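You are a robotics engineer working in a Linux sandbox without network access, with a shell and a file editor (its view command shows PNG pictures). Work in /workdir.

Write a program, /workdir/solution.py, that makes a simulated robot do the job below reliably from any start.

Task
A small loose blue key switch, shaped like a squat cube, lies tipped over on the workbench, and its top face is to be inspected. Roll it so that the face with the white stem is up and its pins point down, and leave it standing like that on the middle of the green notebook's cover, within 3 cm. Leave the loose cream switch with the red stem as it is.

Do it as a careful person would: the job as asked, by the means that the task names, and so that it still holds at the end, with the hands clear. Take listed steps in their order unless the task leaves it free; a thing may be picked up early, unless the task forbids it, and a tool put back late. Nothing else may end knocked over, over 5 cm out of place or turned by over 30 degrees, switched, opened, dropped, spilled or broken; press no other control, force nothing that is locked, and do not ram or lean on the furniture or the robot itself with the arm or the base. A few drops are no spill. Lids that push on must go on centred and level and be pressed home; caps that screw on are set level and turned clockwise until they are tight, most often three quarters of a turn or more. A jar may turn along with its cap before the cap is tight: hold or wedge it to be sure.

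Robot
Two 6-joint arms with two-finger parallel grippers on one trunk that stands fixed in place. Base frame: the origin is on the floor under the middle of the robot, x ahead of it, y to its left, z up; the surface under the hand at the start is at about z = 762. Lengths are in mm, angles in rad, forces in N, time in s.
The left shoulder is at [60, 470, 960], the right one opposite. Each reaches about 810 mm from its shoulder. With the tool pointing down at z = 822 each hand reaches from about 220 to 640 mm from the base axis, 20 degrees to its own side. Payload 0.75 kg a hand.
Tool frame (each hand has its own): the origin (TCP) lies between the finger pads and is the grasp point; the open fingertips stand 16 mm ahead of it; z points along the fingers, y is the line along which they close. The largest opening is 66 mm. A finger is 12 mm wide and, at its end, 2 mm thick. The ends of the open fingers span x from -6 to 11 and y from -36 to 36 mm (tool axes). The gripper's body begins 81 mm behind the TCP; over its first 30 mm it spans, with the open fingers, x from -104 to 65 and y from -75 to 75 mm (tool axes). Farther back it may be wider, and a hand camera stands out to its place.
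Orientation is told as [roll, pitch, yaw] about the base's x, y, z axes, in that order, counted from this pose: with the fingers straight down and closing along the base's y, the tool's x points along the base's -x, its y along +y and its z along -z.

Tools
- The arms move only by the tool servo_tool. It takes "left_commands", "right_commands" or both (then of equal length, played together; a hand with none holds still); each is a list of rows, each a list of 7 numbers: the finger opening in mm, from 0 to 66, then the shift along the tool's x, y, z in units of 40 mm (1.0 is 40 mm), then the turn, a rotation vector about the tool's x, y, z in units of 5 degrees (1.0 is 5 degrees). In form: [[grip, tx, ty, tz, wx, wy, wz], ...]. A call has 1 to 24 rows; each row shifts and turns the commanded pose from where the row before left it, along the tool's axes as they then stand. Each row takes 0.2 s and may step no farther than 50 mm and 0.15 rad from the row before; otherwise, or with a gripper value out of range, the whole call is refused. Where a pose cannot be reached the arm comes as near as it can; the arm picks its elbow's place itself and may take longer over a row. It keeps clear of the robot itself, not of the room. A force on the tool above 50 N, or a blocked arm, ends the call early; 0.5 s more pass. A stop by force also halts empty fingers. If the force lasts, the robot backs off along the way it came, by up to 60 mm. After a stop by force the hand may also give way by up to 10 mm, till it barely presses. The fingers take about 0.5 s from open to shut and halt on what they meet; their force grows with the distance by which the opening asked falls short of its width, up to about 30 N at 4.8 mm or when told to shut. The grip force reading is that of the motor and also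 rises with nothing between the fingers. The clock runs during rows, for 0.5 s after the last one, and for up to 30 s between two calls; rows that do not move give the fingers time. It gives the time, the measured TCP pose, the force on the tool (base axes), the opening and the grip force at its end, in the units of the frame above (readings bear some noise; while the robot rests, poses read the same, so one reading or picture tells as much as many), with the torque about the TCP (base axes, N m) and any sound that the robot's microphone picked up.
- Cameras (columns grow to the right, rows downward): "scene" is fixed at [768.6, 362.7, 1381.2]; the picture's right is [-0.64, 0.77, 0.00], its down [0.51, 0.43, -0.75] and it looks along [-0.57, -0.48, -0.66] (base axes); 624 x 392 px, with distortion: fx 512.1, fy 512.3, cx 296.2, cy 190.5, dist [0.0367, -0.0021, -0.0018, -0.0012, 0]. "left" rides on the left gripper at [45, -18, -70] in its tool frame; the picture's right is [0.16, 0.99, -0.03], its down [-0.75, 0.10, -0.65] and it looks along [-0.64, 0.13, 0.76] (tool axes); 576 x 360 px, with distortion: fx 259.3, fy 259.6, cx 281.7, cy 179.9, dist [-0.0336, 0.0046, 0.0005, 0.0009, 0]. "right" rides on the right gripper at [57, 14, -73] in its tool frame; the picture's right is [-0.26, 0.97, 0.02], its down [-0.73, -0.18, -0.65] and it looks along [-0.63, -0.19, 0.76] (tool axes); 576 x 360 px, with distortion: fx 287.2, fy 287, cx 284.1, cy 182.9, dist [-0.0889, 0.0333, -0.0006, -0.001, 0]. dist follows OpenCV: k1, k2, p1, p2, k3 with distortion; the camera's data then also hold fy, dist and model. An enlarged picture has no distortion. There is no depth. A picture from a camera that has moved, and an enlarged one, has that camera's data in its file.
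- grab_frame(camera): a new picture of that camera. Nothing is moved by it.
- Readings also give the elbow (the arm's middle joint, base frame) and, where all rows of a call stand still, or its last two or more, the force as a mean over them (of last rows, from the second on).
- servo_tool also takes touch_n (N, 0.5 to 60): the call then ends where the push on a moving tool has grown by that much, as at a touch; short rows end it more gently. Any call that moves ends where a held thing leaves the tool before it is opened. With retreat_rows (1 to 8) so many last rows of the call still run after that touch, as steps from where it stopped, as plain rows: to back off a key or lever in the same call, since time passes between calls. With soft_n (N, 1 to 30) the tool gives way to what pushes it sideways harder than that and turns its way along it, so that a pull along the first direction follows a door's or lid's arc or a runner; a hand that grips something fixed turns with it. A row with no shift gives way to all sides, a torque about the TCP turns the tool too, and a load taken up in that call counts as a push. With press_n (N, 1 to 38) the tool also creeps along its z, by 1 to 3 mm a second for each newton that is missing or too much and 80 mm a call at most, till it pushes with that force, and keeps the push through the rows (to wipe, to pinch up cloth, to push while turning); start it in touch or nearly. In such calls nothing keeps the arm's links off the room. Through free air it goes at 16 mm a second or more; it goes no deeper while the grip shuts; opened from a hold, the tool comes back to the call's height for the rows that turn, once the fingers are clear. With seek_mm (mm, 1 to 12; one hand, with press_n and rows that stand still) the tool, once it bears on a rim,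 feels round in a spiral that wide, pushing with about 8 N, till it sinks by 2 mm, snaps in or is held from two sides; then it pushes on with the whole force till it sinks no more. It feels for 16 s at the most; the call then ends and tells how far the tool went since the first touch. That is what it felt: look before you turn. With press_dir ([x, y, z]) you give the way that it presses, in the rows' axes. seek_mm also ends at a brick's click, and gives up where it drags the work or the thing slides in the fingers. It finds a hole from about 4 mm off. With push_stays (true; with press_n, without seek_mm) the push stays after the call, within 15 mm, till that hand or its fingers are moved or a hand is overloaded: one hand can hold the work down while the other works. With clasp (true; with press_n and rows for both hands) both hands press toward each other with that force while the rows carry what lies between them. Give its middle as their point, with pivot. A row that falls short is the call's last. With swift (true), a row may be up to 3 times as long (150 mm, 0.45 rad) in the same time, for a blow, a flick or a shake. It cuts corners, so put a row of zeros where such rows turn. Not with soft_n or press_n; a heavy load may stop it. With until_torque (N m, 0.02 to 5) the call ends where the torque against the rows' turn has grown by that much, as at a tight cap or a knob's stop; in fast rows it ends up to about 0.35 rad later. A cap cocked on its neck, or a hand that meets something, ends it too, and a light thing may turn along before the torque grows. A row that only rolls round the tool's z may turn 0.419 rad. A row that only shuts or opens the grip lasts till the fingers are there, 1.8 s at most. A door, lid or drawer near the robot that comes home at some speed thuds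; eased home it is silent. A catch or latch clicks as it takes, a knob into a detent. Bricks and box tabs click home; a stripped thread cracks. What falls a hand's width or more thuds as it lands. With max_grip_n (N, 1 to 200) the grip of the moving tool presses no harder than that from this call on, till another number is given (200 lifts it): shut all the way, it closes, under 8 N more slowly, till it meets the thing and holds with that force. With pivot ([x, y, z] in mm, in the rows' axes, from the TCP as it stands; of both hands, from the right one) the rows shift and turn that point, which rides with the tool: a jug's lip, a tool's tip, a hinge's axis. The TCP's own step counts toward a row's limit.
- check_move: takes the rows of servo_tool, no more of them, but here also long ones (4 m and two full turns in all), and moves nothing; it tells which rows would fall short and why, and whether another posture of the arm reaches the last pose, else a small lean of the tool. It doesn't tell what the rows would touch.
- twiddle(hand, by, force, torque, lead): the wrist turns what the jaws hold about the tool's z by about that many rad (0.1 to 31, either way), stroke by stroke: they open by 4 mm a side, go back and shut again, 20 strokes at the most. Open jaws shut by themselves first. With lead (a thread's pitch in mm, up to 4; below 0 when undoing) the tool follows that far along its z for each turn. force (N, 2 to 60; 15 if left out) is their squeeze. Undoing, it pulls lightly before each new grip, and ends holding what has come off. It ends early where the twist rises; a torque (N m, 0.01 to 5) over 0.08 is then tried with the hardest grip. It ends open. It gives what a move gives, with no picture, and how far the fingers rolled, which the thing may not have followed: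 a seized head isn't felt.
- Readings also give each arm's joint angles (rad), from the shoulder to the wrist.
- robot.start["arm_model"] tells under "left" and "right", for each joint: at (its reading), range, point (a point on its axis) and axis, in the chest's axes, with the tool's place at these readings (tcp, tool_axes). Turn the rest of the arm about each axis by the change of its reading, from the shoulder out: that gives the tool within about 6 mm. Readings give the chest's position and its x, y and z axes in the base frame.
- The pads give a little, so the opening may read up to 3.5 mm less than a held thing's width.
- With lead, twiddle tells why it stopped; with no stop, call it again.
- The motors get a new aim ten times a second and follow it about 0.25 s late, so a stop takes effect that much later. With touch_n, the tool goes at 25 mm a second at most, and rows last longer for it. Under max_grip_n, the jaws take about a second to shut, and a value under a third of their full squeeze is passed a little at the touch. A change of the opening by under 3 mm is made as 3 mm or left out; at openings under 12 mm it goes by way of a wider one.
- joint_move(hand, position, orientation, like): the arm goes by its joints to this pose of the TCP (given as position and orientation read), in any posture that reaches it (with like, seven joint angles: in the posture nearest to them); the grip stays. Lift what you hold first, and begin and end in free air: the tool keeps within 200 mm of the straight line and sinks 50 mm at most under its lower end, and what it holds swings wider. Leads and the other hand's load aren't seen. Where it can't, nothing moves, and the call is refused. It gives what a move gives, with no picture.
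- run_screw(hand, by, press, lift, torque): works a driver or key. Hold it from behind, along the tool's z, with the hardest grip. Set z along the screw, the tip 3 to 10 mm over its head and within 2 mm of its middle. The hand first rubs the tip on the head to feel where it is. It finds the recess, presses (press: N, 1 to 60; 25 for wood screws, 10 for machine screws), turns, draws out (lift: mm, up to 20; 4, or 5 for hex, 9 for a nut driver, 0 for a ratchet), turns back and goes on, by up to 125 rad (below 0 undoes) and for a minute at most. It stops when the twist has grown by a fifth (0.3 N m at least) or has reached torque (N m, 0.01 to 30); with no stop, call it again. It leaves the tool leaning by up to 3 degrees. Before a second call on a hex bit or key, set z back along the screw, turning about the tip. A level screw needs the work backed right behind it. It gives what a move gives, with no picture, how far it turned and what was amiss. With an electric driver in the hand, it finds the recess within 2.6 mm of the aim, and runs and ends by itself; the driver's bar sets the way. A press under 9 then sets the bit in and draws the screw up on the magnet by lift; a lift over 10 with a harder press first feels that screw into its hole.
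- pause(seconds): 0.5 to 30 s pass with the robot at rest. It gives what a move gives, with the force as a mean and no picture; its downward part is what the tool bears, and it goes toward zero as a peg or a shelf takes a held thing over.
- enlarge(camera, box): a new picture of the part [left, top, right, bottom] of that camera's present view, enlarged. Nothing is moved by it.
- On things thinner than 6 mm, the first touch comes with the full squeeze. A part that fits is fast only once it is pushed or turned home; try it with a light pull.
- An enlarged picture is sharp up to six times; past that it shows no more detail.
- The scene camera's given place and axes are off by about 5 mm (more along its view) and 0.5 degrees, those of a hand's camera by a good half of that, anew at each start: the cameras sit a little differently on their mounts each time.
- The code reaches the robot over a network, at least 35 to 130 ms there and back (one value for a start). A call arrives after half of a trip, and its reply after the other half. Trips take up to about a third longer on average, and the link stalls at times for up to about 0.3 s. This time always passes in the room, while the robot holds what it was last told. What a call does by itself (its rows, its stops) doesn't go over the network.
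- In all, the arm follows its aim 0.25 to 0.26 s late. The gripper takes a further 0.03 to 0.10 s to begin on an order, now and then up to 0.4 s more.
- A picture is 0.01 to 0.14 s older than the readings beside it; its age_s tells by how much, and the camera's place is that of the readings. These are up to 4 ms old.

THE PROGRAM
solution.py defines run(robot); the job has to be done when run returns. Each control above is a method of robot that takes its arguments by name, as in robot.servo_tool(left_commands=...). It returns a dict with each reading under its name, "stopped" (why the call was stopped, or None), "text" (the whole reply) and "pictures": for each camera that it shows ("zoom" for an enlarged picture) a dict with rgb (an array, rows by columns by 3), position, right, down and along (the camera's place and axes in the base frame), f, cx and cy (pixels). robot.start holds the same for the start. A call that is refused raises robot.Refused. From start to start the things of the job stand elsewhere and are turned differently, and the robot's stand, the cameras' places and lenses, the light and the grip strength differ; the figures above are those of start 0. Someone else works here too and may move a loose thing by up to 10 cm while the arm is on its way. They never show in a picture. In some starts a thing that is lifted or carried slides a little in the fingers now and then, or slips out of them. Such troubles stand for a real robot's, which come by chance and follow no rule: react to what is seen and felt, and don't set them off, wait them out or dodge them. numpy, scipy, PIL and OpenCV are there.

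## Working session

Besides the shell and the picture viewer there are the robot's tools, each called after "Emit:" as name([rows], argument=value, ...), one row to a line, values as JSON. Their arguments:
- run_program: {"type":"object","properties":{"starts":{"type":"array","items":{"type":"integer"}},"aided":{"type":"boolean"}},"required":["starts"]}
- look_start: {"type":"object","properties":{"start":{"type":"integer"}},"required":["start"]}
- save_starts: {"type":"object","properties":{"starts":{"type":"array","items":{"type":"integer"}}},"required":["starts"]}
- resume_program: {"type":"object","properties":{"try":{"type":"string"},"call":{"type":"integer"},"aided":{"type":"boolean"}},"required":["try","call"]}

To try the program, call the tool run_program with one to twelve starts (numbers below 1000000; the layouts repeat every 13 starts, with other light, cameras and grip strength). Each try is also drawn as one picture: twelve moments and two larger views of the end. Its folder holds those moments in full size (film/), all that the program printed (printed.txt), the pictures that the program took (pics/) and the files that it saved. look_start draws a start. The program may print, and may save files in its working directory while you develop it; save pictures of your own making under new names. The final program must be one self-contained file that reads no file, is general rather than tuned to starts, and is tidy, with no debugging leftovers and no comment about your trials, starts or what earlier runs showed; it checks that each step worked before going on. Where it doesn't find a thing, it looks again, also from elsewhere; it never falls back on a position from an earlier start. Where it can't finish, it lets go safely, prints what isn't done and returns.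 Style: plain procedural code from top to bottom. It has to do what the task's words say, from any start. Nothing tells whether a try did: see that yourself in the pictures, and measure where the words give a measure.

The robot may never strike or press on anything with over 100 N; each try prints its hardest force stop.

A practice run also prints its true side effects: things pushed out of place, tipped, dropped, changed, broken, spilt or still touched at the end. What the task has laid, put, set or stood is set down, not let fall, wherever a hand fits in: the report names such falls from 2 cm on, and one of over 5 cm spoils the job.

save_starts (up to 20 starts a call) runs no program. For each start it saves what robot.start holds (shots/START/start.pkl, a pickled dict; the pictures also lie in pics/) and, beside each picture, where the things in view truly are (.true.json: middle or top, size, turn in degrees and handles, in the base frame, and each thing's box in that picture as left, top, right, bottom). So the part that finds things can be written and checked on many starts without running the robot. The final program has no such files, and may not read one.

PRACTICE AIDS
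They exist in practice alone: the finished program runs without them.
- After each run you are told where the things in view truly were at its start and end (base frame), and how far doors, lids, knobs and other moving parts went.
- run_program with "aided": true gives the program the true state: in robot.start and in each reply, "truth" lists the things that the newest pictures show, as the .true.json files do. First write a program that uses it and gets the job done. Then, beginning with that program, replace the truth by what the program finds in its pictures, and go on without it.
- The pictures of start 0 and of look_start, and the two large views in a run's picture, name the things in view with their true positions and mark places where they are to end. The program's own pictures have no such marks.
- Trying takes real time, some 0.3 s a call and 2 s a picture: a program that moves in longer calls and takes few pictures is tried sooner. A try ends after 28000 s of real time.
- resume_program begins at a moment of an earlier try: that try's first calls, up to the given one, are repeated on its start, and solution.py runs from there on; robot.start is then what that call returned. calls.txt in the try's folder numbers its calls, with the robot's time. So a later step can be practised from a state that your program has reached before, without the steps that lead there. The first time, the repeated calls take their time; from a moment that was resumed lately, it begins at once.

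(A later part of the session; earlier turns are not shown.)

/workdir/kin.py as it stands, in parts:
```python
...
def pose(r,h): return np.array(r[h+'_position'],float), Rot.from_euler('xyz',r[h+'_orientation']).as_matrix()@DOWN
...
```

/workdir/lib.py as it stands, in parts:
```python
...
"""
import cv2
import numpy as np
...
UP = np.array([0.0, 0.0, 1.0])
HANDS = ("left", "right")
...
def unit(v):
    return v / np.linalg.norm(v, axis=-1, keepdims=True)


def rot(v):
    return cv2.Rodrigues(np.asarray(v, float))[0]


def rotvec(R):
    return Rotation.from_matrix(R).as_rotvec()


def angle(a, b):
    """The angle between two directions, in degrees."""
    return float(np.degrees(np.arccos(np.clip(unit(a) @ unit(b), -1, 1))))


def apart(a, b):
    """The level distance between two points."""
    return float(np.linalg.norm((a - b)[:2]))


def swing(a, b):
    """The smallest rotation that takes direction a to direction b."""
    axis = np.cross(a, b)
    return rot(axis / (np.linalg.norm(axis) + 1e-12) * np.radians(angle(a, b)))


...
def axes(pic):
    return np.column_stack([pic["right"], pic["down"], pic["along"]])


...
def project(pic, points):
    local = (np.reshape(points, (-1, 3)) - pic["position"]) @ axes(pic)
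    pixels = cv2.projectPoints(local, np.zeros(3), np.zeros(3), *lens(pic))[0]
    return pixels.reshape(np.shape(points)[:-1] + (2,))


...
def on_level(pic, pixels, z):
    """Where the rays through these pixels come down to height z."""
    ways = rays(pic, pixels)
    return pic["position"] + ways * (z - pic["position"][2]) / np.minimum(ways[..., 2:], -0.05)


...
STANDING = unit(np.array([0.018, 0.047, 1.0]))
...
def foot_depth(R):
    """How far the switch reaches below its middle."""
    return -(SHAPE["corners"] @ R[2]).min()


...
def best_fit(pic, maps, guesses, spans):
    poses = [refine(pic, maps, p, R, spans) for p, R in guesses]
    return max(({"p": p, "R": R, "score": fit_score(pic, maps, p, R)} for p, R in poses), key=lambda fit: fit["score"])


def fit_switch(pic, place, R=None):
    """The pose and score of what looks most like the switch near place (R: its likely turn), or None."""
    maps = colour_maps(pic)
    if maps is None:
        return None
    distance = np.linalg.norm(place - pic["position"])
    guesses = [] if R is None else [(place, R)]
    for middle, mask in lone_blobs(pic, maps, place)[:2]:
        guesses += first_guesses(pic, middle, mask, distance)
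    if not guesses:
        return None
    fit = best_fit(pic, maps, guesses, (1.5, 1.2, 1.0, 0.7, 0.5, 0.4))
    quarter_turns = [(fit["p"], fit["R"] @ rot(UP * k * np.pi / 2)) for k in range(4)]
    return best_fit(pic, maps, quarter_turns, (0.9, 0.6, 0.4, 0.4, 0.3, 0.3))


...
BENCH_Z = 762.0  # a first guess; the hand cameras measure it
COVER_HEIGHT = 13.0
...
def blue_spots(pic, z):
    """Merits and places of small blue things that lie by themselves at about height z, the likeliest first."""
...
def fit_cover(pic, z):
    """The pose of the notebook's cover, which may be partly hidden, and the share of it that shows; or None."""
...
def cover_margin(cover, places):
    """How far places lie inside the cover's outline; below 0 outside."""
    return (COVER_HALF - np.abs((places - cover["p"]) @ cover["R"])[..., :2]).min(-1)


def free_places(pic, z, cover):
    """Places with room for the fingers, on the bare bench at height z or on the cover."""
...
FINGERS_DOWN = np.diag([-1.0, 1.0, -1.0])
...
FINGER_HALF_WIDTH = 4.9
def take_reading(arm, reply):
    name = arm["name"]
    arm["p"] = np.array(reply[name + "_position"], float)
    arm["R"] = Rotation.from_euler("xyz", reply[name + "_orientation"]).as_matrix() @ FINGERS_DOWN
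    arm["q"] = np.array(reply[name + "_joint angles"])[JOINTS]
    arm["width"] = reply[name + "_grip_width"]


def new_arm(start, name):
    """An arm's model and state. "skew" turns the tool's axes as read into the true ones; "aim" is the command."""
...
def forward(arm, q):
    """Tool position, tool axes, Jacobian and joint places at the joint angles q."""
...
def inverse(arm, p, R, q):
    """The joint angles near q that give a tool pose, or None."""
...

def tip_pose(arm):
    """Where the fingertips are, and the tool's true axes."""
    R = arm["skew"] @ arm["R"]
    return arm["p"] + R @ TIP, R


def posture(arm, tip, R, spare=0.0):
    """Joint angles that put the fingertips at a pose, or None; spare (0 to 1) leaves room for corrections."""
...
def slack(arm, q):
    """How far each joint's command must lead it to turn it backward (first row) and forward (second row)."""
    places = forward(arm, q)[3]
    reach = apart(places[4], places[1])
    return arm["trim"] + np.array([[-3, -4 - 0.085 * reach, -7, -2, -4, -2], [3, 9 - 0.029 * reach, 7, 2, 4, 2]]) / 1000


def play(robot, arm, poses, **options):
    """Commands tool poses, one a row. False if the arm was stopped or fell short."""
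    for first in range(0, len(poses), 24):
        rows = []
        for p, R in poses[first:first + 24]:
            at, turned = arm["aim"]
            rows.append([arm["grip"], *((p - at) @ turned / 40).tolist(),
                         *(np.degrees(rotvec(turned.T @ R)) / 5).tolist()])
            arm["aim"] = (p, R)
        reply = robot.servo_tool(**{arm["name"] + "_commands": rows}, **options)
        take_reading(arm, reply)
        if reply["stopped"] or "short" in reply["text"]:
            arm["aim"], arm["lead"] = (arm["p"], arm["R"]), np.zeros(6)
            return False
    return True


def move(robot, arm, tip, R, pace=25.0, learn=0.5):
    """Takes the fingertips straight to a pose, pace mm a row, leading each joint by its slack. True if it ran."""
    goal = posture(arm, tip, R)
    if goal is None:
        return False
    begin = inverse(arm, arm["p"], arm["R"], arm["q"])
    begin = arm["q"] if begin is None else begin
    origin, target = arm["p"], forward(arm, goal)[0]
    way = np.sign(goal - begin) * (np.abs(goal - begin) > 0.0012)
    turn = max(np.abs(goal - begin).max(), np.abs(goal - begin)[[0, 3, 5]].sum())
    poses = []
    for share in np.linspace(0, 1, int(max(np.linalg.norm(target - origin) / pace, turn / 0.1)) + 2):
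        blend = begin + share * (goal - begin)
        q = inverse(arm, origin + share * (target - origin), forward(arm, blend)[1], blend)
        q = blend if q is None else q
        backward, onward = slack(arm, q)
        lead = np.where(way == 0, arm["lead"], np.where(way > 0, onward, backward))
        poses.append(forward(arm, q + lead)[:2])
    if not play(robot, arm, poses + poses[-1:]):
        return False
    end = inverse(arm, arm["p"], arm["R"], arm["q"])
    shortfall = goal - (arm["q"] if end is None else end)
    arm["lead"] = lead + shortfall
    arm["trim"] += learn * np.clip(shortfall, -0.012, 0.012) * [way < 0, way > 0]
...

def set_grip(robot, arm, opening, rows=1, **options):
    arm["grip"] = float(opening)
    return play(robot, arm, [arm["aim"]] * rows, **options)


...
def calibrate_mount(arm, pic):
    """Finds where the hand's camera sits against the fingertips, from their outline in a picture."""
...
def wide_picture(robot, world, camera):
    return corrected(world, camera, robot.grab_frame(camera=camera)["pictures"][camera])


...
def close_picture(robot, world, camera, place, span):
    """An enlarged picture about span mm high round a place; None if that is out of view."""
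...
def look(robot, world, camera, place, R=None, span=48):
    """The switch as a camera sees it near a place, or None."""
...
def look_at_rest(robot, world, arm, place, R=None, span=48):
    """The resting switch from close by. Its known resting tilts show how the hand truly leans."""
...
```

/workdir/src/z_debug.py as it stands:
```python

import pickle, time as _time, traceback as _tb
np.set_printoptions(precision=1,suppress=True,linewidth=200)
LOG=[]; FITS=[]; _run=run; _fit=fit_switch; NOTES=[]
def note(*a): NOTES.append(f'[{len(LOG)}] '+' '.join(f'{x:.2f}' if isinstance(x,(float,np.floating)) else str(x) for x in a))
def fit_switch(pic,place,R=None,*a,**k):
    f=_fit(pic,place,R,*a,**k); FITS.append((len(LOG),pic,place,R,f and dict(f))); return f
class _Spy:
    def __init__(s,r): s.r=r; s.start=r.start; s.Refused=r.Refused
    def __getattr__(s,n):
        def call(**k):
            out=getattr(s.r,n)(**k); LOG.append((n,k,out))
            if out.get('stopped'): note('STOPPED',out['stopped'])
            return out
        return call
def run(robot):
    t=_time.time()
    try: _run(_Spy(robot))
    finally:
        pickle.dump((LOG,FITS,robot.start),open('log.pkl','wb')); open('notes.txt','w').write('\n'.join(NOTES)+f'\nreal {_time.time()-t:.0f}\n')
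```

```bash
cd /workdir && python3 - <<'EOF'
import re
s=open('src/d_arm.py').read()
a=s.index('def play('); b=s.index('def set_grip(')
s=s[:a]+'''def play(robot, arm, poses, **options):
    """Commands these tool poses in turn. False if the arm was stopped or fell short."""
    rows, (at, turned) = [], arm["aim"]
    for p, R in poses:
        shift, turn = p - at, rotvec(turned.T @ R)
        count = 1 + int(max(np.linalg.norm(shift) / 45, np.linalg.norm(turn) / 0.14))
        for _ in range(count):
            row = np.hstack([arm["grip"], shift @ turned / count / 40, np.degrees(turn) / count / 5]).tolist()
            at, turned = at + shift / count, turned @ rot(turn / count)
            rows.append((row, (at, turned)))
    for first in range(0, len(rows), 24):
        batch, aims = zip(*rows[first:first + 24])
        try:
            reply = robot.servo_tool(**{arm["name"] + "_commands": list(batch)}, **options)
        except robot.Refused:
            return False
        take_reading(arm, reply)
        arm["aim"] = aims[-1]
        if reply["stopped"] or "short" in reply["text"]:
            arm["aim"], arm["lead"] = (arm["p"], arm["R"]), np.zeros(6)
            return False
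    return True


def move(robot, arm, tip, R, pace=25.0, learn=0.5):
    """Takes the fingertips straight to a pose, pace mm a row, leading each joint by its slack. True if it ran."""
    goal = posture(arm, tip, R)
    if goal is None:
        return False
    begin, origin, target = joint_angles(arm), arm["p"], forward(arm, goal)[0]
    turn = max(np.abs(goal - begin).max(), np.abs(goal - begin)[[0, 3, 5]].sum())
    steps = 1 + int(max(np.linalg.norm(target - origin) / pace, turn / 0.12))
    path = []
    for share in np.linspace(0, 1, steps + 1):
        blend = begin + share * (goal - begin)
        q = inverse(arm, origin + share * (target - origin), forward(arm, blend)[1], blend)
        path.append(blend if q is None else q)
    changes, poses, lead = np.diff(path, axis=0), [], arm["lead"]
    for q, change in zip(path, [*changes, changes[-1]]):
        ways = np.array([-change, change]) > 0.0012 / steps
        lead = np.where(ways.any(0), (slack(arm, q) * ways).sum(0), lead)
        poses.append(forward(arm, q + lead)[:2])
    if not play(robot, arm, poses + poses[-1:]):
        return False
    shortfall = goal - joint_angles(arm)
    arm["lead"] = lead + shortfall
    arm["trim"] += learn * np.clip(shortfall, -0.012, 0.012) * ways
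    return True


'''+s[b:]
s=s.replace('''def tip_pose(arm):''','''def joint_angles(arm):
    """The joint angles at which the model gives the tool's pose as read."""
    q = inverse(arm, arm["p"], arm["R"], arm["q"])
    return arm["q"] if q is None else q


def tip_pose(arm):''')
open('src/d_arm.py','w').write(s)

s=open('src/b_switch.py').read()
s=s.replace('''    return best_fit(pic, maps, quarter_turns,''','''    if R is not None:
        quarter_turns = [max(quarter_turns, key=lambda pose: np.trace(pose[1] @ R.T))]
    return best_fit(pic, maps, quarter_turns,''')
open('src/b_switch.py','w').write(s)
EOF
cat > src/f_plan.py <<'EOF'

# ---------------------------------------------------------------- planning

# The outermost points of the hand and its camera, from the fingertips in the tool's axes.
HAND_BODY = np.array([[x, y * side, z] for side in (1, -1) for x, y, z in
                      [(-106, 24, -108), (-116, 24, -133), (-24, 62, -96), (20, 62, -96), (64, 30, -82)]])
DECK_EDGE = np.array([130.0, 0.0, -107.0])  # of the robot's own deck, from a shoulder, with a margin
MAX_LEAN = 30


def clear_posture(arm, tip, R, spare):
    """Joint angles for a pose at the bench in which the hand's body stays clear of bench and deck, or None."""
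    body = tip + np.vstack([HAND_BODY, HAND_BODY - 30 * UP]) @ R.T
    in_deck = (body < arm["points"][1] + DECK_EDGE)[:, [0, 2]].all(1)
    return None if in_deck.any() or body[:, 2].min() < tip[2] + 30 else posture(arm, tip, R, spare)


def grasp_point(switch, R):
    """Where the fingertips go: a little past the switch's flange, and above what it rests on."""
    tip = switch["p"] + 2.9 * switch["R"][:, 2] + 4.4 * R[:, 2]
    lowest = tip[2] - np.abs(R[2, :2]) @ [FINGER_HALF_WIDTH, 9]
    return tip + UP * max(0, switch["p"][2] - foot_depth(switch["R"]) + 1 - lowest)


def within_lean(up):
    """The direction nearest to up, in the tool's axes, that the hand can turn upward while at the bench."""
    excess = angle(up, -UP) - MAX_LEAN
    return rot(unit(np.cross(up, -UP) + 1e-9) * np.radians(excess)) @ up if excess > 0 else up


def grasps(arm, switch):
    """Ways to take the switch by two opposite sides: a cost, the tool's axes and the switch's axes in the hand."""
    found = []
    for column, sign in ((0, 1), (0, -1), (1, 1), (1, -1)):
        closing = sign * switch["R"][:, column]
        if abs(closing[2]) > max(0.3, np.abs(switch["R"][2, :2]).min()):
            continue
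        across = unit(np.cross(closing, -UP))
        for pitch in range(-MAX_LEAN, MAX_LEAN + 1, 6):
            square = rot(closing * np.radians(pitch)) @ np.column_stack([across, closing, np.cross(across, closing)])
            held = square.T @ switch["R"]
            later = angle(held @ STANDING, -UP)
            for lean in (0, 6, -6, 12, -12, 18, -18):
                R = rot(across * np.radians(lean)) @ square
                cost = (pitch ** 2 + later ** 2) / 30 + 4 * max(0, later - MAX_LEAN) + lean ** 2 / 3 + 10 * column
                found.append((cost + 5 * np.linalg.norm(rotvec(R @ arm["R"].T)), R, held))
    return found


def placing(arm, spot, up, spare, roll):
    """Tool axes for setting the switch on a spot with up (tool axes) upward, the wrist near roll; or None."""
    options, upright = [], swing(FINGERS_DOWN @ within_lean(up), UP) @ FINGERS_DOWN
    for yaw in np.radians(np.arange(0, 360, 15)):
        R = rot(UP * yaw) @ upright
        q = clear_posture(arm, spot + 3 * UP, R, spare)
        if q is not None:
            options.append((abs(q[5] - roll) + abs(q[5]) + 2 * abs(q[3]) + 10 * max(0, 1.2 - q[2]), R))
    return min(options, key=lambda option: option[0])[1] if options else None


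def destinations(world, arm, switch):
    """Spots to take the switch to, the best first, each with the direction in the switch that is to be up.

    After the cover's middle come spots where it can be left as it lay, for a new grip or for the other hand.
    """
    goal = world["cover"]["p"]
    finisher = min((world[name]["points"][1] for name in HANDS), key=lambda shoulder: apart(shoulder, goal))
    spots = [spot for spot in world["free"] + goal if apart(spot, switch["p"]) > 30]
    spots.sort(key=lambda spot: apart(spot, goal) + 3 * max(0, apart(spot, finisher) - 540)
               + 6 * max(0, apart(spot, arm["points"][1]) - 620))
    return [(goal, STANDING)] + [(spot, switch["R"][2]) for spot in spots[:24:2]]


def plan(world, switch, names):
    """Which of these arms is to take the switch, and with which tool axes; (None, None) if none can."""
    for spare in (1.0, 0.3):
        picks = [(cost, name, R, held) for name in names for cost, R, held in grasps(world[name], switch)]
        picks = [pick for pick in sorted(picks, key=lambda pick: pick[0])
                 if clear_posture(world[pick[1]], grasp_point(switch, pick[2]), pick[2], spare) is not None]
        targets = {name: destinations(world, world[name], switch) for name in names}
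        for rank in range(len(targets[names[0]])):
            for cost, name, R, held in picks[:40]:
                spot, up = targets[name][rank]
                if placing(world[name], spot, held @ up, spare, 0) is not None:
                    note('plan', name, 'spare', spare, 'rank', rank, 'cost', cost, 'z', 10 * R[:, 2], 'to', spot)
                    return world[name], R
    return None, None

EOF
cat > src/g_job.py <<'EOF'

# ---------------------------------------------------------------- searching

CRUISE_HEIGHT = 200  # of the fingertips over the bench, clear of what stands on it


def overhead(world, arm, place):
    """An upright pose high over a place, drawn in to easy reach."""
    shoulder = arm["points"][1] * [1, 1, 0]
    out = place * [1, 1, 0] - shoulder
    tip = shoulder + unit(out) * np.clip(np.linalg.norm(out), 210, 470) + (world["bench"] + CRUISE_HEIGHT) * UP
    return tip, rot(UP * np.arctan2(out[1], out[0])) @ FINGERS_DOWN


def park(robot, world, arm):
    """Takes a hand up and aside, out of the other arm's way and the scene camera's sight. True if it is there."""
    eye, shoulder, options = robot.start["pictures"]["scene"]["position"], arm["points"][1], []
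    watched = [world["last_seen"]] + ([world["cover"]["p"]] if world["cover"] else [])
    for bearing in np.radians([0, 35, 70]) * np.sign(shoulder[1]):
        tip, R = overhead(world, arm, shoulder + rot(UP * bearing)[:, 0])
        sights = tip + np.vstack([HAND_BODY, [0, 0, 0], [0, 0, -230]]) @ R.T - eye
        hidden = eye + sights * (world["bench"] - eye[2]) / np.minimum(sights[:, 2:], -1)
        options.append((min(220, *(apart(a, b) for a in hidden for b in watched)), tip, R))
    _, tip, R = max(options, key=lambda option: option[0])
    for _ in range(3):
        at = tip_pose(arm)[0]
        if np.linalg.norm(at - tip) < 30:
            return True
        if at[2] < tip[2] - 30:
            move(robot, arm, *overhead(world, arm, at))
        move(robot, arm, tip, R, pace=35)
    return False


def viewpoints(robot, world):
    """Brings one camera after another to bear on the bench and yields its name, the scene camera first."""
    parked = [park(robot, world, world[name]) for name in HANDS]
    yield "scene"
    for name in sorted(HANDS, key=lambda name: apart(world[name]["points"][1], world["last_seen"])):
        arm = world[name]
        shoulder, inward = arm["points"][1], -np.sign(arm["points"][1, 1])
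        places = [world["last_seen"] - 110 * unit((world["last_seen"] - shoulder) * [1, 1, 0])]
        places += [shoulder + reach * rot(UP * inward * np.radians(bearing))[:, 0]
                   for bearing, reach in ((60, 400), (35, 430), (45, 250), (10, 250))]
        for place in places:
            if all(parked) and move(robot, arm, *overhead(world, arm, place)):
                yield name
        parked.append(park(robot, world, arm))


def likely_places(robot, world, camera, pic):
    """Yields places worth a closer look: where the switch was last, then blue spots, then those in enlargements."""
    z, near = world["bench"] + 10, world["last_seen"]
    if world["handled"]:
        yield near
    yield from (place for _, place in blue_spots(pic, z)[:4])
    if camera == "scene":
        tiles = [np.array([x, y, z]) for x in (300, 470, 640) for y in range(-540, 541, 180)]
        for tile in [near] + sorted(tiles, key=lambda tile: apart(tile, near)):
            closer = close_picture(robot, world, camera, tile, 220)
            yield from (place for _, place in (blue_spots(closer, z)[:2] if closer else []))


def find_switch(robot, world, camera, pic):
    """The loose blue switch, wherever this camera shows it; or None."""
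    for place in likely_places(robot, world, camera, pic):
        switch = look(robot, world, camera, place, span=100)
        if switch:
            return switch
    return None


def survey(robot, world):
    """Looks for the cover and the switch with the hands clear, and returns the switch if it finds both."""
    switch = cover = None
    for camera in viewpoints(robot, world):
        pic = wide_picture(robot, world, camera)
        seen = None if cover else fit_cover(pic, world["bench"] + COVER_HEIGHT)
        if seen and seen["share"] > 0.45 and seen["doubt"] < 12:
            cover = world["cover"] = dict(seen, pic=pic)
            world["free"] = free_places(pic, world["bench"], cover) - cover["p"]
        switch = switch or find_switch(robot, world, camera, pic)
        if switch and cover:
            if switch["camera"] == "scene":
                sight = switch["p"] - switch["eye"]
                high, low = (switch["eye"] + sight * (z + foot_depth(switch["R"]) - switch["eye"][2]) / sight[2]
                             for z in (cover["p"][2], world["bench"]))
                switch["p"] = high if cover_margin(cover, high) > 0 else low
            world["last_seen"] = switch["p"]
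            note('survey', switch['camera'], switch['p'], 'tilt', angle(switch['R'][:, 2], UP), 'score', switch['score'], 'cover', cover['p'], cover['share'], cover['doubt'])
            return switch
    return None


# ---------------------------------------------------------------- the job

OPENING = 30
GRIP_FORCE = 12
CARRY_HEIGHT = 36  # of the fingertips over the bench
NEAR_ENOUGH = 18
ROUNDS = 12


def is_done(world, switch):
    return angle(switch["R"][:, 2], UP) < 12 and apart(switch["p"], world["cover"]["p"]) < NEAR_ENOUGH


def align_scene(world, far, near):
    """Corrects the bench's height and the scene camera's place by a near view of the switch seen from afar."""
    cover = world["cover"]
    miss = near["p"] - far["eye"]
    miss -= unit(far["p"] - far["eye"]) * (unit(far["p"] - far["eye"]) @ miss)
    unmoved = far["camera"] == "scene" and np.linalg.norm(miss) < 35
    on_cover = cover_margin(cover, (far if unmoved else near)["p"]) > 0
    world["bench"] = np.clip(near["p"][2] - foot_depth(near["R"]) - COVER_HEIGHT * on_cover, BENCH_Z - 22, BENCH_Z + 22)
    pic, pixel = cover["pic"], project(cover["pic"], cover["p"])
    if unmoved:
        world["scene_shift"] = world["scene_shift"] + miss
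        pic = dict(pic, position=pic["position"] + miss)
    cover["p"] = on_level(pic, pixel, world["bench"] + COVER_HEIGHT)
    note('align', miss, 'bench', world['bench'], 'cover', cover['p'])


def approach(robot, world, far):
    """Brings a hand over the switch. Returns the arm, the switch from close by and tool axes for the grip, or None."""
    arm, R = plan(world, far, HANDS)
    if not arm or not all(park(robot, world, world[name]) for name in HANDS if name != arm["name"]):
        return None
    arm["grip"], switch = OPENING, far
    move(robot, arm, *overhead(world, arm, far["p"]), pace=35)
    for standoff, span in ((75, 130), (35, 60)):
        if not move(robot, arm, switch["p"] - standoff * R[:, 2], R):
            return None
        switch = look_at_rest(robot, world, arm, switch["p"], span=span)
        if not switch:
            return None
        note('near', switch['p'], 'tilt', angle(switch['R'][:, 2], UP), 'yaw', np.degrees(np.arctan2(switch['R'][1, 0], switch['R'][0, 0])), 'score', switch['score'], 'skew', np.degrees(rotvec(arm['skew'])))
    align_scene(world, far, switch)
    world["last_seen"], world["handled"] = switch["p"], True
    arm, R = plan(world, switch, [arm["name"]])
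    return arm and (arm, switch, R)


def look_in_hand(robot, world, arm, hold):
    """The switch's pose against the fingertips, in the tool's axes; None if it is not between them."""
    if not 8 < arm["width"] < 20:
        return None
    tip, R = tip_pose(arm)
    switch = look(robot, world, arm["name"], tip + R @ hold["p"], R @ hold["R"])
    if not switch:
        note('held unseen', arm['width'])
        return hold
    note('held', (switch['p'] - tip) @ R, 'up', 57.3 * (switch['R'][2] - STANDING), 'w', arm['width'], 'score', switch['score'])
    return {"p": (switch["p"] - tip) @ R, "R": R.T @ switch["R"]} if np.linalg.norm(switch["p"] - tip) < 18 else None


def take(robot, world, arm, switch, R):
    """Homes in on the switch by sight and grips it. Returns its pose in the hand, or None."""
    grip_axes, standoffs = switch["R"].T @ R, [30, 14, 6, 0]
    for _ in range(10):
        R = switch["R"] @ grip_axes
        if not move(robot, arm, grasp_point(switch, R) - standoffs[0] * R[:, 2], R, pace=8):
            return None
        seen = look_at_rest(robot, world, arm, switch["p"], switch["R"])
        if not seen or apart(seen["p"], switch["p"]) > 8 + standoffs[0] / 2:
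            return None
        switch, (tip, R) = seen, tip_pose(arm)
        miss = (grasp_point(switch, R) - tip) @ R
        note('take', standoffs[0], 'miss', miss, 'skew', np.degrees(rotvec(arm['skew'])), 'p', switch['p'])
        if standoffs[0] == 0 and (np.abs(miss) < [2.2, 2.5, 1.3]).all():
            set_grip(robot, arm, 0, max_grip_n=GRIP_FORCE)
            return look_in_hand(robot, world, arm, {"p": (switch["p"] - tip) @ R, "R": R.T @ switch["R"]})
        if standoffs[0] > 20 or standoffs[0] > 0 and abs(miss[1]) < 4:
            standoffs.pop(0)
    return None


def follow_cover(robot, world):
    """Looks whether the notebook still lies where it did. True if it has been moved."""
    cover = world["cover"]
    seen = fit_cover(wide_picture(robot, world, "scene"), cover["p"][2])
    note('cover', seen and (seen['p'] - cover['p'], round(float(seen['share']), 2), seen['doubt']))
    moved = seen and seen["share"] > 0.15 and apart(seen["p"], cover["p"]) > seen["doubt"] + 10
    if moved:
        cover.update(seen)
    return bool(moved)


def carry(robot, world, arm, switch, hold):
    """Lifts the switch, rolls it and brings it over its next spot. Returns the spot, tool axes and hold, or None."""
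    tip, R = tip_pose(arm)
    height = max(world["bench"] + CARRY_HEIGHT, tip[2] + 15)
    back = (switch["p"] - foot_depth(switch["R"]) * UP, switch["R"][2])
    move(robot, arm, tip + R[:, 2] * (height - tip[2]) / R[2, 2], R, pace=10)
    spot, up, settled = *back, False
    for _ in range(5):
        hold = look_in_hand(robot, world, arm, hold)
        if not hold:
            return None
        if not follow_cover(robot, world) and settled and angle(R @ within_lean(hold["R"] @ up), UP) < 2:
            break
        for (spot, up), spare in product(destinations(world, arm, switch) + [back], (0.7, 0.2)):
            turned = placing(arm, spot, hold["R"] @ up, spare, arm["q"][5])
            if turned is not None:
                R = turned
                break
        note('carry', spot, 'spare', spare, 'z', 10 * R[:, 2])
        settled = move(robot, arm, np.append((spot - R @ hold["p"])[:2], height), R, pace=20)
    return spot, R, hold


def set_down(robot, world, arm, spot, R, hold):
    """Lowers the switch in small steps till the hand stops following, and lets go."""
    base = spot + foot_depth(R @ hold["R"]) * UP - R @ hold["p"]
    PICS.append((wide_picture(robot, world, arm['name']), dict(world['cover'], pic=0), arm['skew']))
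    move(robot, arm, base + 12 * UP, R, pace=8)
    PICS.append((wide_picture(robot, world, arm['name']), dict(world['cover'], pic=0), arm['skew']))
    for height in np.arange(10, -25, -2.0):
        if not move(robot, arm, base + height * UP, R, learn=0):
            break
        lag = tip_pose(arm)[0] - base - height * UP
        sc = look(robot, world, 'scene', spot + 8 * UP)
        note('down', height, 'lag', lag, 'F', LOG[-2][2][arm['name'] + '_wrist_force'], 'scene', sc and (np.cross(unit(sc['p'] - sc['eye']), spot - sc['eye']) @ axes(robot.start['pictures']['scene']) / robot.start['pictures']['scene']['down'][2], 57.3 * sc['R'][:2, 2]))
        if lag[2] > 6:
            break
    hold = look_in_hand(robot, world, arm, hold) or hold
    set_grip(robot, arm, OPENING + 4)
    tip, R = tip_pose(arm)
    before = arm['skew']
    s = look_at_rest(robot, world, arm, tip + R @ hold['p'], R @ hold['R'])
    note('released', s and (s['p'] - spot, angle(s['R'][:, 2], UP)), 'skew', np.degrees(rotvec(before)), np.degrees(rotvec(arm['skew'])))
    move(robot, arm, tip - 18 * R[:, 2], R, pace=8)
    s = look_at_rest(robot, world, arm, tip + R @ hold['p'], R @ hold['R'])
    note('lifted', s and (s['p'] - spot, angle(s['R'][:, 2], UP)), 'skew', np.degrees(rotvec(arm['skew'])))
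    PICS.append((wide_picture(robot, world, arm['name']), dict(world['cover'], pic=0), arm['skew'], s))


def withdraw(robot, arm):
    """Opens the fingers and draws them back along themselves."""
    if arm["grip"] < OPENING:
        set_grip(robot, arm, OPENING)
    tip, R = tip_pose(arm)
    if not move(robot, arm, tip - 50 * R[:, 2], R, pace=10):
        play(robot, arm, [(arm["p"] - back * R[:, 2], arm["R"]) for back in range(10, 90, 10)])


def run(robot):
    scene = robot.start["pictures"]["scene"]
    world = {"bench": BENCH_Z, "scene_shift": np.zeros(3), "cover": fit_cover(scene, BENCH_Z + COVER_HEIGHT),
             "last_seen": on_level(scene, np.array([scene["cx"], scene["cy"]]), BENCH_Z), "handled": False}
    for name in HANDS:
        world[name] = new_arm(robot.start, name)
        calibrate_mount(world[name], robot.start["pictures"][name])
    for _ in range(3):
        switch = survey(robot, world)
        if not switch:
            print("Not done: the blue switch or the notebook was not found.")
            return
        if is_done(world, switch):
            print("The blue switch stands, stem up, on the middle of the notebook's cover.")
            return
        near = approach(robot, world, switch)
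        if near:
            arm, switch, R = near
            hold = take(robot, world, arm, switch, R)
            above = hold and carry(robot, world, arm, switch, hold)
            if above:
                set_down(robot, world, arm, *above)
            world["last_seen"] = np.append(tip_pose(arm)[0][:2], world["bench"] + 12)
            withdraw(robot, arm)
    print("Not done: the blue switch does not stand on the middle of the notebook's cover.")
EOF
sed -i 's/^import cv2$/from itertools import product\n\nimport cv2/' src/a_geometry.py
sed -i 's/^LOG=\[\]; FITS=\[\];/PICS=[]; LOG=[]; FITS=[];/; s/open(.notes.txt.,.w.)/pickle.dump(PICS,open("wide.pkl","wb")); open("notes.txt","w")/' src/z_debug.py
cat > build.sh <<'EOF'
cd /workdir; cat src/[a-g]_*.py src/z_debug.py > solution.py; cp solution.py lib.py; python3 -m pyflakes solution.py 2>/dev/null | head
EOF
sh build.sh
cat > t3.py <<'EOF'
import pickle,time,sys,numpy as np,lib as V,truth
for s in list(range(13))+[19,116,14,26,39,43,46,52]:
    d=pickle.load(open(f'shots/{s}/start.pkl','rb')); sw,st,nb,cr=truth.get(s)
    pic=d['pictures']['scene']; z=nb['foot_top_z'][0]
    w={h:V.new_arm(d,h) for h in V.HANDS}; w['bench']=z; w['cover']=V.fit_cover(pic,z+13); w['free']=V.free_places(pic,z,w['cover'])-w['cover']['p']
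    for h in V.HANDS: w[h]['R']=V.FINGERS_DOWN
    R=V.rot(V.UP*np.radians(sw['yaw']))@V.swing(V.TIPPED if sw['tilt']>10 else V.STANDING,V.UP)
    t=time.time(); V.NOTES.clear(); arm,G=V.plan(w,{'p':np.array(sw['centre']),'R':R},V.HANDS)
    print(s,sw['centre'],sw['tilt'],V.NOTES,f'{time.time()-t:.1f}s',len(w['free']),arm and V.posture(arm,np.array(sw['centre']),G), arm and round(np.degrees(np.arcsin(G[2,1]))))
EOF
OMP_NUM_THREADS=1 python3 t3.py
```

```text
0 [437.0, 180.0, 767.0] 27 ['[0] plan left spare 1.00 rank 1 cost 18.11 z [ 1.3  2.8 -9.5] to [380. -60. 775.]'] 0.2s 331 [ 0.8  0.7  1.4 -0.3  1.1  2.1] 0
1 [515.0, 79.0, 758.0] 27 ['[0] plan left spare 1.00 rank 1 cost 283.78 z [ 0.4 -4.9 -8.7] to [360. -80. 766.]'] 0.1s 523 [0.6 0.9 1.2 0.6 0.8 1.2] -18
2 [301.0, -164.0, 763.0] 27 ['[0] plan right spare 1.00 rank 0 cost 16.67 z [-0.5 -2.  -9.8] to [ 430.8 -310.8  771. ]'] 0.2s 204 [ 1.   0.6  1.7 -0.1  1.  -0.3] 0
3 [384.0, 213.0, 757.0] 27 ['[0] plan left spare 1.00 rank 0 cost 15.05 z [ 1.1  1.8 -9.8] to [396.6 -16.9 765. ]'] 0.2s 524 [ 0.8  0.6  1.8 -0.3  0.8  2. ] 0
4 [593.0, 115.0, 774.0] 27 ['[0] plan left spare 1.00 rank 1 cost 22.07 z [ 3.8 -1.5 -9.1] to [400.   0. 769.]'] 0.1s 649 [ 0.6  1.   1.  -0.1  0.8  0.3] 0
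5 [284.0, -11.0, 771.0] 27 ['[0] plan right spare 1.00 rank 0 cost 14.96 z [ 1.1  1.7 -9.8] to [ 323. -244.  779.]'] 0.2s 557 [ 1.1  0.6  1.6 -0.   0.7  0.2] 0
6 [457.0, -151.0, 764.0] 27 ['[0] plan right spare 1.00 rank 0 cost 11.92 z [-2.   0.7 -9.8] to [ 406. -440.  771.]'] 0.2s 808 [0.6 0.9 1.2 0.2 1.2 0.9] 0
7 [583.0, 110.0, 762.0] 27 ['[0] plan left spare 1.00 rank 1 cost 240.35 z [ 5.1 -0.4 -8.6] to [420. -80. 770.]'] 0.1s 399 [ 0.7  0.9  1.1 -0.5  0.7  1.1] -6
8 [481.0, 215.0, 768.0] 27 ['[0] plan left spare 1.00 rank 0 cost 40.24 z [ 0.2  1.  -9.9] to [404.7 -90.7 775. ]'] 0.2s 297 [ 0.6  0.7  1.4 -0.1  1.1  2. ] 0
9 [427.0, 109.0, 760.0] 27 ['[0] plan left spare 1.00 rank 1 cost 26.15 z [-1.  -3.9 -9.1] to [ 320. -100.  768.]'] 0.2s 250 [0.6 0.7 1.5 0.6 0.8 1.6] 0
10 [275.0, -140.0, 758.0] 27 ['[0] plan right spare 1.00 rank 0 cost 15.64 z [-0.9  1.9 -9.8] to [ 301.3 -372.   765. ]'] 0.2s 192 [0.9 0.5 2.  0.3 0.6 1.7] 0
11 [384.0, -24.0, 759.0] 3 ['[0] plan right spare 1.00 rank 0 cost 3.62 z [  0.1   0.1 -10. ] to [ 468. -285.  767.]'] 0.3s 205 [ 0.9  0.9  1.1 -0.   1.1  1.7] 1
12 [301.0, 138.0, 767.0] 27 ['[0] plan right spare 1.00 rank 0 cost 38.01 z [ 1.4  4.8 -8.7] to [ 374. -108.  775.]'] 0.2s 465 [ 1.2  1.   1.1  0.1  0.6 -0.2] 0
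19 [407.0, 141.0, 764.0] 3 ['[0] plan left spare 1.00 rank 1 cost 23.21 z [-3.1  0.2 -9.5] to [360. -80. 771.]'] 0.3s 298 [0.7 0.9 1.2 0.2 1.4 0.6] 1
116 [254.0, 100.0, 767.0] 3 ['[0] plan right spare 1.00 rank 0 cost 15.74 z [ 0.9  1.9 -9.8] to [ 324. -166.  775.]'] 0.2s 617 [ 1.3  1.   1.  -0.   1.   0.1] -1
14 [514.0, 78.0, 758.0] 27 ['[0] plan left spare 1.00 rank 1 cost 173.16 z [ 0.2 -3.7 -9.3] to [340. -80. 766.]'] 0.2s 310 [0.6 0.9 1.1 0.4 0.9 1.4] -12
26 [428.0, 189.0, 767.0] 3 ['[0] plan left spare 1.00 rank 1 cost 26.16 z [-1.9 -2.4 -9.5] to [380. -60. 775.]'] 0.4s 343 [0.5 0.7 1.6 0.4 1.  1.1] -1
39 [438.0, 180.0, 767.0] 27 ['[0] plan left spare 1.00 rank 0 cost 38.85 z [-0.4 -0.9 -9.9] to [404. -88. 775.]'] 0.2s 256 [0.6 0.7 1.6 0.1 0.9 1.7] 0
43 [593.0, 115.0, 774.0] 27 ['[0] plan left spare 1.00 rank 1 cost 22.13 z [ 3.7 -1.6 -9.1] to [400.   0. 769.]'] 0.1s 614 [ 0.6  1.   1.  -0.1  0.8  0.3] 0
46 [584.0, 110.0, 762.0] 27 ['[0] plan left spare 1.00 rank 1 cost 220.74 z [ 4.2 -1.5 -8.9] to [440.  20. 757.]'] 0.1s 566 [ 0.6  0.9  1.1 -0.2  0.7  0.9] -12
52 [437.0, 180.0, 767.0] 27 ['[0] plan left spare 1.00 rank 1 cost 18.11 z [ 1.3  2.8 -9.5] to [380. -60. 775.]'] 0.2s 544 [ 0.8  0.7  1.4 -0.3  1.1  2.1] 0
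```

```bash
cd /workdir && python3 - <<'EOF'
s=open('src/f_plan.py').read()
a=s.index('def within_lean('); b=s.index('def grasps(')
s=s[:a]+'''def upward(held):
    """What to turn upward, in the tool's axes, to right a switch held like this as far as the hand can lean."""
    up = held @ STANDING
    return rot(unit(np.cross(up, -UP) + 1e-9) * np.radians(max(0, angle(up, -UP) - MAX_LEAN))) @ up


'''+s[b:]
a=s.index('def placing(')
s=s[:a]+'''def placing(arm, spot, held, spare, roll):
    """Tool axes for setting a switch held like this on a spot, with the wrist near roll; or None."""
    options, upright = [], swing(FINGERS_DOWN @ upward(held), UP) @ FINGERS_DOWN
    for yaw in np.radians(np.arange(0, 360, 15)):
        R = rot(UP * yaw) @ upright
        q = clear_posture(arm, spot + 3 * UP, R, spare)
        if q is not None:
            options.append((abs(q[5] - roll) + 1.2 * abs(q[5]) + 2 * abs(q[3]) + 10 * max(0, 1.2 - q[2]), R))
    return min(options, key=lambda option: option[0])[1] if options else None


def destinations(world, arm, switch):
    """Costs and spots to take the switch to: the cover's middle, then stopovers for a new grip or the other hand."""
    goal = world["cover"]["p"]
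    finisher = min((world[name]["points"][1] for name in HANDS), key=lambda shoulder: apart(shoulder, goal))
    spots = [(world["stopover_cost"] + 0.05 * apart(spot, goal) + max(0, apart(spot, finisher) - 520) ** 2 / 400
              + max(0, apart(spot, arm["points"][1]) - 550) ** 2 / 400, spot)
             for spot in world["free"] + goal if apart(spot, switch["p"]) > 30]
    spots.sort(key=lambda spot: spot[0])
    return [(0, goal)] + spots[:4] + spots[4:64:6]


def plan(world, switch, names):
    """Which of these arms is to take the switch, and with which tool axes; (None, None) if none can."""
    for spare in (1.0, 0.3):
        options = []
        for arm in (world[name] for name in names):
            picks = [(cost, R, held) for cost, R, held in grasps(arm, switch)
                     if clear_posture(arm, grasp_point(switch, R), R, spare) is not None]
            options += [(cost + extra, arm, R, held, spot)
                        for (cost, R, held), (extra, spot) in product(picks, destinations(world, arm, switch))]
        for cost, arm, R, held, spot in sorted(options, key=lambda option: option[0])[:1500]:
            if placing(arm, spot, held, spare, 0) is not None:
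                note('plan', arm['name'], 'spare', spare, 'cost', cost, 'z', 10 * R[:, 2], 'to', spot - world['cover']['p'])
                return arm, R
    return None, None

'''
open('src/f_plan.py','w').write(s)
s=open('src/g_job.py').read()
a=s.index('    back = (switch["p"]'); b=s.index('            if turned is not None')
s=s[:a]+'''    move(robot, arm, tip + R[:, 2] * (height - tip[2]) / R[2, 2], R, pace=10)
    spot, settled = switch["p"] - foot_depth(switch["R"]) * UP, False
    for _ in range(5):
        hold = look_in_hand(robot, world, arm, hold)
        if not hold:
            return None
        if not follow_cover(robot, world) and settled and angle(R @ upward(hold["R"]), UP) < 2:
            break
        for (_, place), spare in product(destinations(world, arm, switch), (0.7, 0.2)):
            turned = placing(arm, place, hold["R"], spare, arm["q"][5])
'''+s[b:]
s=s.replace('                R = turned\n','                spot, R = place, turned\n')
s=s.replace('"handled": False}','"handled": False,\n             "stopover_cost": 40}')
s=s.replace('''                set_down(robot, world, arm, *above)
''','''                set_down(robot, world, arm, *above)
                world["stopover_cost"] += 100
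''')
open('src/g_job.py','w').write(s)
EOF
sed -i "s/w\['bench'\]=z;/w['bench']=z; w['stopover_cost']=40;/" t3.py; sh build.sh; OMP_NUM_THREADS=1 python3 t3.py
```

```text
0 [437.0, 180.0, 767.0] 27 ['[0] plan left spare 1.00 cost 66.22 z [ 0.8  1.9 -9.8] to [-27.3  54.7   0. ]'] 0.2s 331 [ 0.7  0.7  1.5 -0.2  1.   2. ] 0
1 [515.0, 79.0, 758.0] 27 ['[0] plan left spare 1.00 cost 137.86 z [ 1.3 -1.9 -9.7] to [-55. 158. -13.]'] 0.1s 523 [0.7 0.9 1.  0.1 0.9 1.7] -12
2 [301.0, -164.0, 763.0] 27 ['[0] plan right spare 1.00 cost 16.67 z [-0.5 -2.  -9.8] to [0. 0. 0.]'] 0.2s 204 [ 1.   0.6  1.7 -0.1  1.  -0.3] 0
3 [384.0, 213.0, 757.0] 27 ['[0] plan left spare 1.00 cost 15.05 z [ 1.1  1.8 -9.8] to [0. 0. 0.]'] 0.2s 524 [ 0.8  0.6  1.8 -0.3  0.8  2. ] 0
4 [593.0, 115.0, 774.0] 27 ['[0] plan left spare 1.00 cost 86.16 z [ 3.8 -1.5 -9.1] to [-104.7  146.   -13. ]'] 0.1s 649 [ 0.6  1.   1.  -0.1  0.8  0.3] 0
5 [284.0, -11.0, 771.0] 27 ['[0] plan right spare 1.00 cost 14.96 z [ 1.1  1.7 -9.8] to [0. 0. 0.]'] 0.2s 557 [ 1.1  0.6  1.6 -0.   0.7  0.2] 0
6 [457.0, -151.0, 764.0] 27 ['[0] plan right spare 1.00 cost 11.92 z [-2.   0.7 -9.8] to [0. 0. 0.]'] 0.2s 808 [0.6 0.9 1.2 0.2 1.2 0.9] 0
7 [583.0, 110.0, 762.0] 27 ['[0] plan left spare 1.00 cost 287.51 z [ 4.2 -1.5 -8.9] to [-46.7 193.3 -13. ]'] 0.1s 399 [ 0.6  0.9  1.1 -0.2  0.7  0.9] -12
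8 [481.0, 215.0, 768.0] 27 ['[0] plan left spare 1.00 cost 40.24 z [ 0.2  1.  -9.9] to [0. 0. 0.]'] 0.2s 297 [ 0.6  0.7  1.4 -0.1  1.1  2. ] 0
9 [427.0, 109.0, 760.0] 27 ['[0] plan left spare 1.00 cost 67.63 z [-0.5 -2.  -9.8] to [-42. 183. -13.]'] 0.2s 250 [0.7 0.7 1.4 0.2 0.9 1.9] 0
10 [275.0, -140.0, 758.0] 27 ['[0] plan right spare 1.00 cost 15.64 z [-0.9  1.9 -9.8] to [0. 0. 0.]'] 0.2s 192 [0.9 0.5 2.  0.3 0.6 1.7] 0
11 [384.0, -24.0, 759.0] 3 ['[0] plan right spare 1.00 cost 3.62 z [  0.1   0.1 -10. ] to [0. 0. 0.]'] 0.3s 205 [ 0.9  0.9  1.1 -0.   1.1  1.7] 1
12 [301.0, 138.0, 767.0] 27 ['[0] plan right spare 1.00 cost 38.01 z [ 1.4  4.8 -8.7] to [0. 0. 0.]'] 0.2s 465 [ 1.2  1.   1.1  0.1  0.6 -0.2] 0
19 [407.0, 141.0, 764.0] 3 ['[0] plan left spare 1.00 cost 50.35 z [  0.    0.2 -10. ] to [-61.3 159.3 -13. ]'] 0.4s 298 [ 0.8  0.7  1.5 -0.   1.   0.8] 1
116 [254.0, 100.0, 767.0] 3 ['[0] plan right spare 1.00 cost 15.74 z [ 0.9  1.9 -9.8] to [0. 0. 0.]'] 0.2s 617 [ 1.3  1.   1.  -0.   1.   0.1] -1
14 [514.0, 78.0, 758.0] 27 ['[0] plan left spare 1.00 cost 122.37 z [ 1.8 -1.  -9.8] to [-27.  59.   0.]'] 0.1s 310 [ 0.7  1.   1.  -0.   1.   1.8] -12
26 [428.0, 189.0, 767.0] 3 ['[0] plan left spare 1.00 cost 57.61 z [  0.1  -0.1 -10. ] to [-110.8  129.6  -13. ]'] 0.4s 343 [0.6 0.6 1.6 0.  0.9 1.5] -1
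39 [438.0, 180.0, 767.0] 27 ['[0] plan left spare 1.00 cost 38.85 z [-0.4 -0.9 -9.9] to [0. 0. 0.]'] 0.2s 256 [0.6 0.7 1.6 0.1 0.9 1.7] 0
43 [593.0, 115.0, 774.0] 27 ['[0] plan left spare 1.00 cost 86.27 z [ 3.7 -1.6 -9.1] to [-110.7  144.7  -13. ]'] 0.1s 614 [ 0.6  1.   1.  -0.1  0.8  0.3] 0
46 [584.0, 110.0, 762.0] 27 ['[0] plan left spare 1.00 cost 292.21 z [ 4.2 -1.5 -8.9] to [-43.6 193.2 -13. ]'] 0.1s 566 [ 0.6  0.9  1.1 -0.2  0.7  0.9] -12
52 [437.0, 180.0, 767.0] 27 ['[0] plan left spare 1.00 cost 66.74 z [ 0.8  1.9 -9.8] to [-24.   66.5   0. ]'] 0.2s 544 [ 0.7  0.7  1.5 -0.2  1.   2. ] 0
```

```bash
cd /workdir && python3 - <<'EOF'
s=open('src/f_plan.py').read()
a=s.index('def plan(')
s=s[:a]+'''def plan(world, switch, arms):
    """Which of these arms is to take the switch, and with which tool axes; (None, None) if none can."""
    options = []
    for arm in arms:
        spots = destinations(world, arm, switch)
        for cost, R, held in grasps(arm, switch):
            q = clear_posture(arm, grasp_point(switch, R), R, 0.4)
            if q is not None:
                cost += 4 * abs(q[5] - arm["q"][5]) + 100 * max(0, 1.0 - q[2])
                options += [(cost + extra, arm, R, held, spot) for extra, spot in spots]
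    for cost, arm, R, held, spot in sorted(options, key=lambda option: option[0])[:2000]:
        if placing(arm, spot, held, 1.0, 0) is not None:
            note('plan', arm['name'], 'cost', cost, 'pitch/lean', np.degrees(np.arcsin(R[2, :2])), 'to', spot - world['cover']['p'])
            return arm, R
    return None, None

'''
s=s.replace("found.append((cost + 5 * np.linalg.norm(rotvec(R @ arm[\"R\"].T)), R, held))","found.append((cost, R, held))").replace("def grasps(arm, switch)","def grasps(switch)").replace("grasps(arm, switch)","grasps(switch)")
open('src/f_plan.py','w').write(s)
s=open('src/g_job.py').read()
s=s.replace("plan(world, far, HANDS)","plan(world, far, [world[name] for name in HANDS])")
s=s.replace('''    align_scene(world, far, switch)
''','''        arm, R = plan(world, switch, [arm])
        if not arm:
            return None
    align_scene(world, far, switch)
''').replace('''    arm, R = plan(world, switch, [arm["name"]])
    return arm and (arm, switch, R)''','''    return arm, switch, R''')
open('src/g_job.py','w').write(s)
EOF
sed -i "s/'R':R},V.HANDS)/'R':R},[w[h] for h in V.HANDS])/" t3.py; sh build.sh; OMP_NUM_THREADS=1 python3 t3.py | egrep '^(0|1|4|7|9|14|46) '
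```

```text
0 [437.0, 180.0, 767.0] 27 ['[0] plan left cost 65.56 pitch/lean [-12.  -0.] to [-27.3  54.7   0. ]'] 0.2s 331 [ 0.7  0.7  1.5 -0.2  1.   2. ] 0
1 [515.0, 79.0, 758.0] 27 ['[0] plan left cost 107.05 pitch/lean [-0. -6.] to [-55. 158. -13.]'] 0.1s 523 [ 0.7  1.1  0.8 -0.   1.2  1.8] -6
4 [593.0, 115.0, 774.0] 27 ['[0] plan left cost 85.09 pitch/lean [-24.  -0.] to [-104.7  146.   -13. ]'] 0.1s 649 [ 0.6  1.   1.  -0.1  0.8  0.3] 0
7 [583.0, 110.0, 762.0] 27 ['[0] plan left cost 210.30 pitch/lean [11.7 12. ] to [-46.7 193.3 -13. ]'] 0.1s 399 [ 0.6  1.   0.9  0.   0.9 -2.4] 12
9 [427.0, 109.0, 760.0] 27 ['[0] plan left cost 65.29 pitch/lean [12.  0.] to [-42. 183. -13.]'] 0.2s 250 [0.7 0.7 1.4 0.2 0.9 1.9] 0
14 [514.0, 78.0, 758.0] 27 ['[0] plan left cost 104.25 pitch/lean [-0. -6.] to [-27.  59.   0.]'] 0.1s 310 [ 0.7  1.   0.8 -0.   1.2  1.8] -6
46 [584.0, 110.0, 762.0] 27 ['[0] plan left cost 215.33 pitch/lean [11.7 12. ] to [-43.6 193.2 -13. ]'] 0.1s 566 [ 0.6  1.   0.9  0.   0.9 -2.4] 12
```

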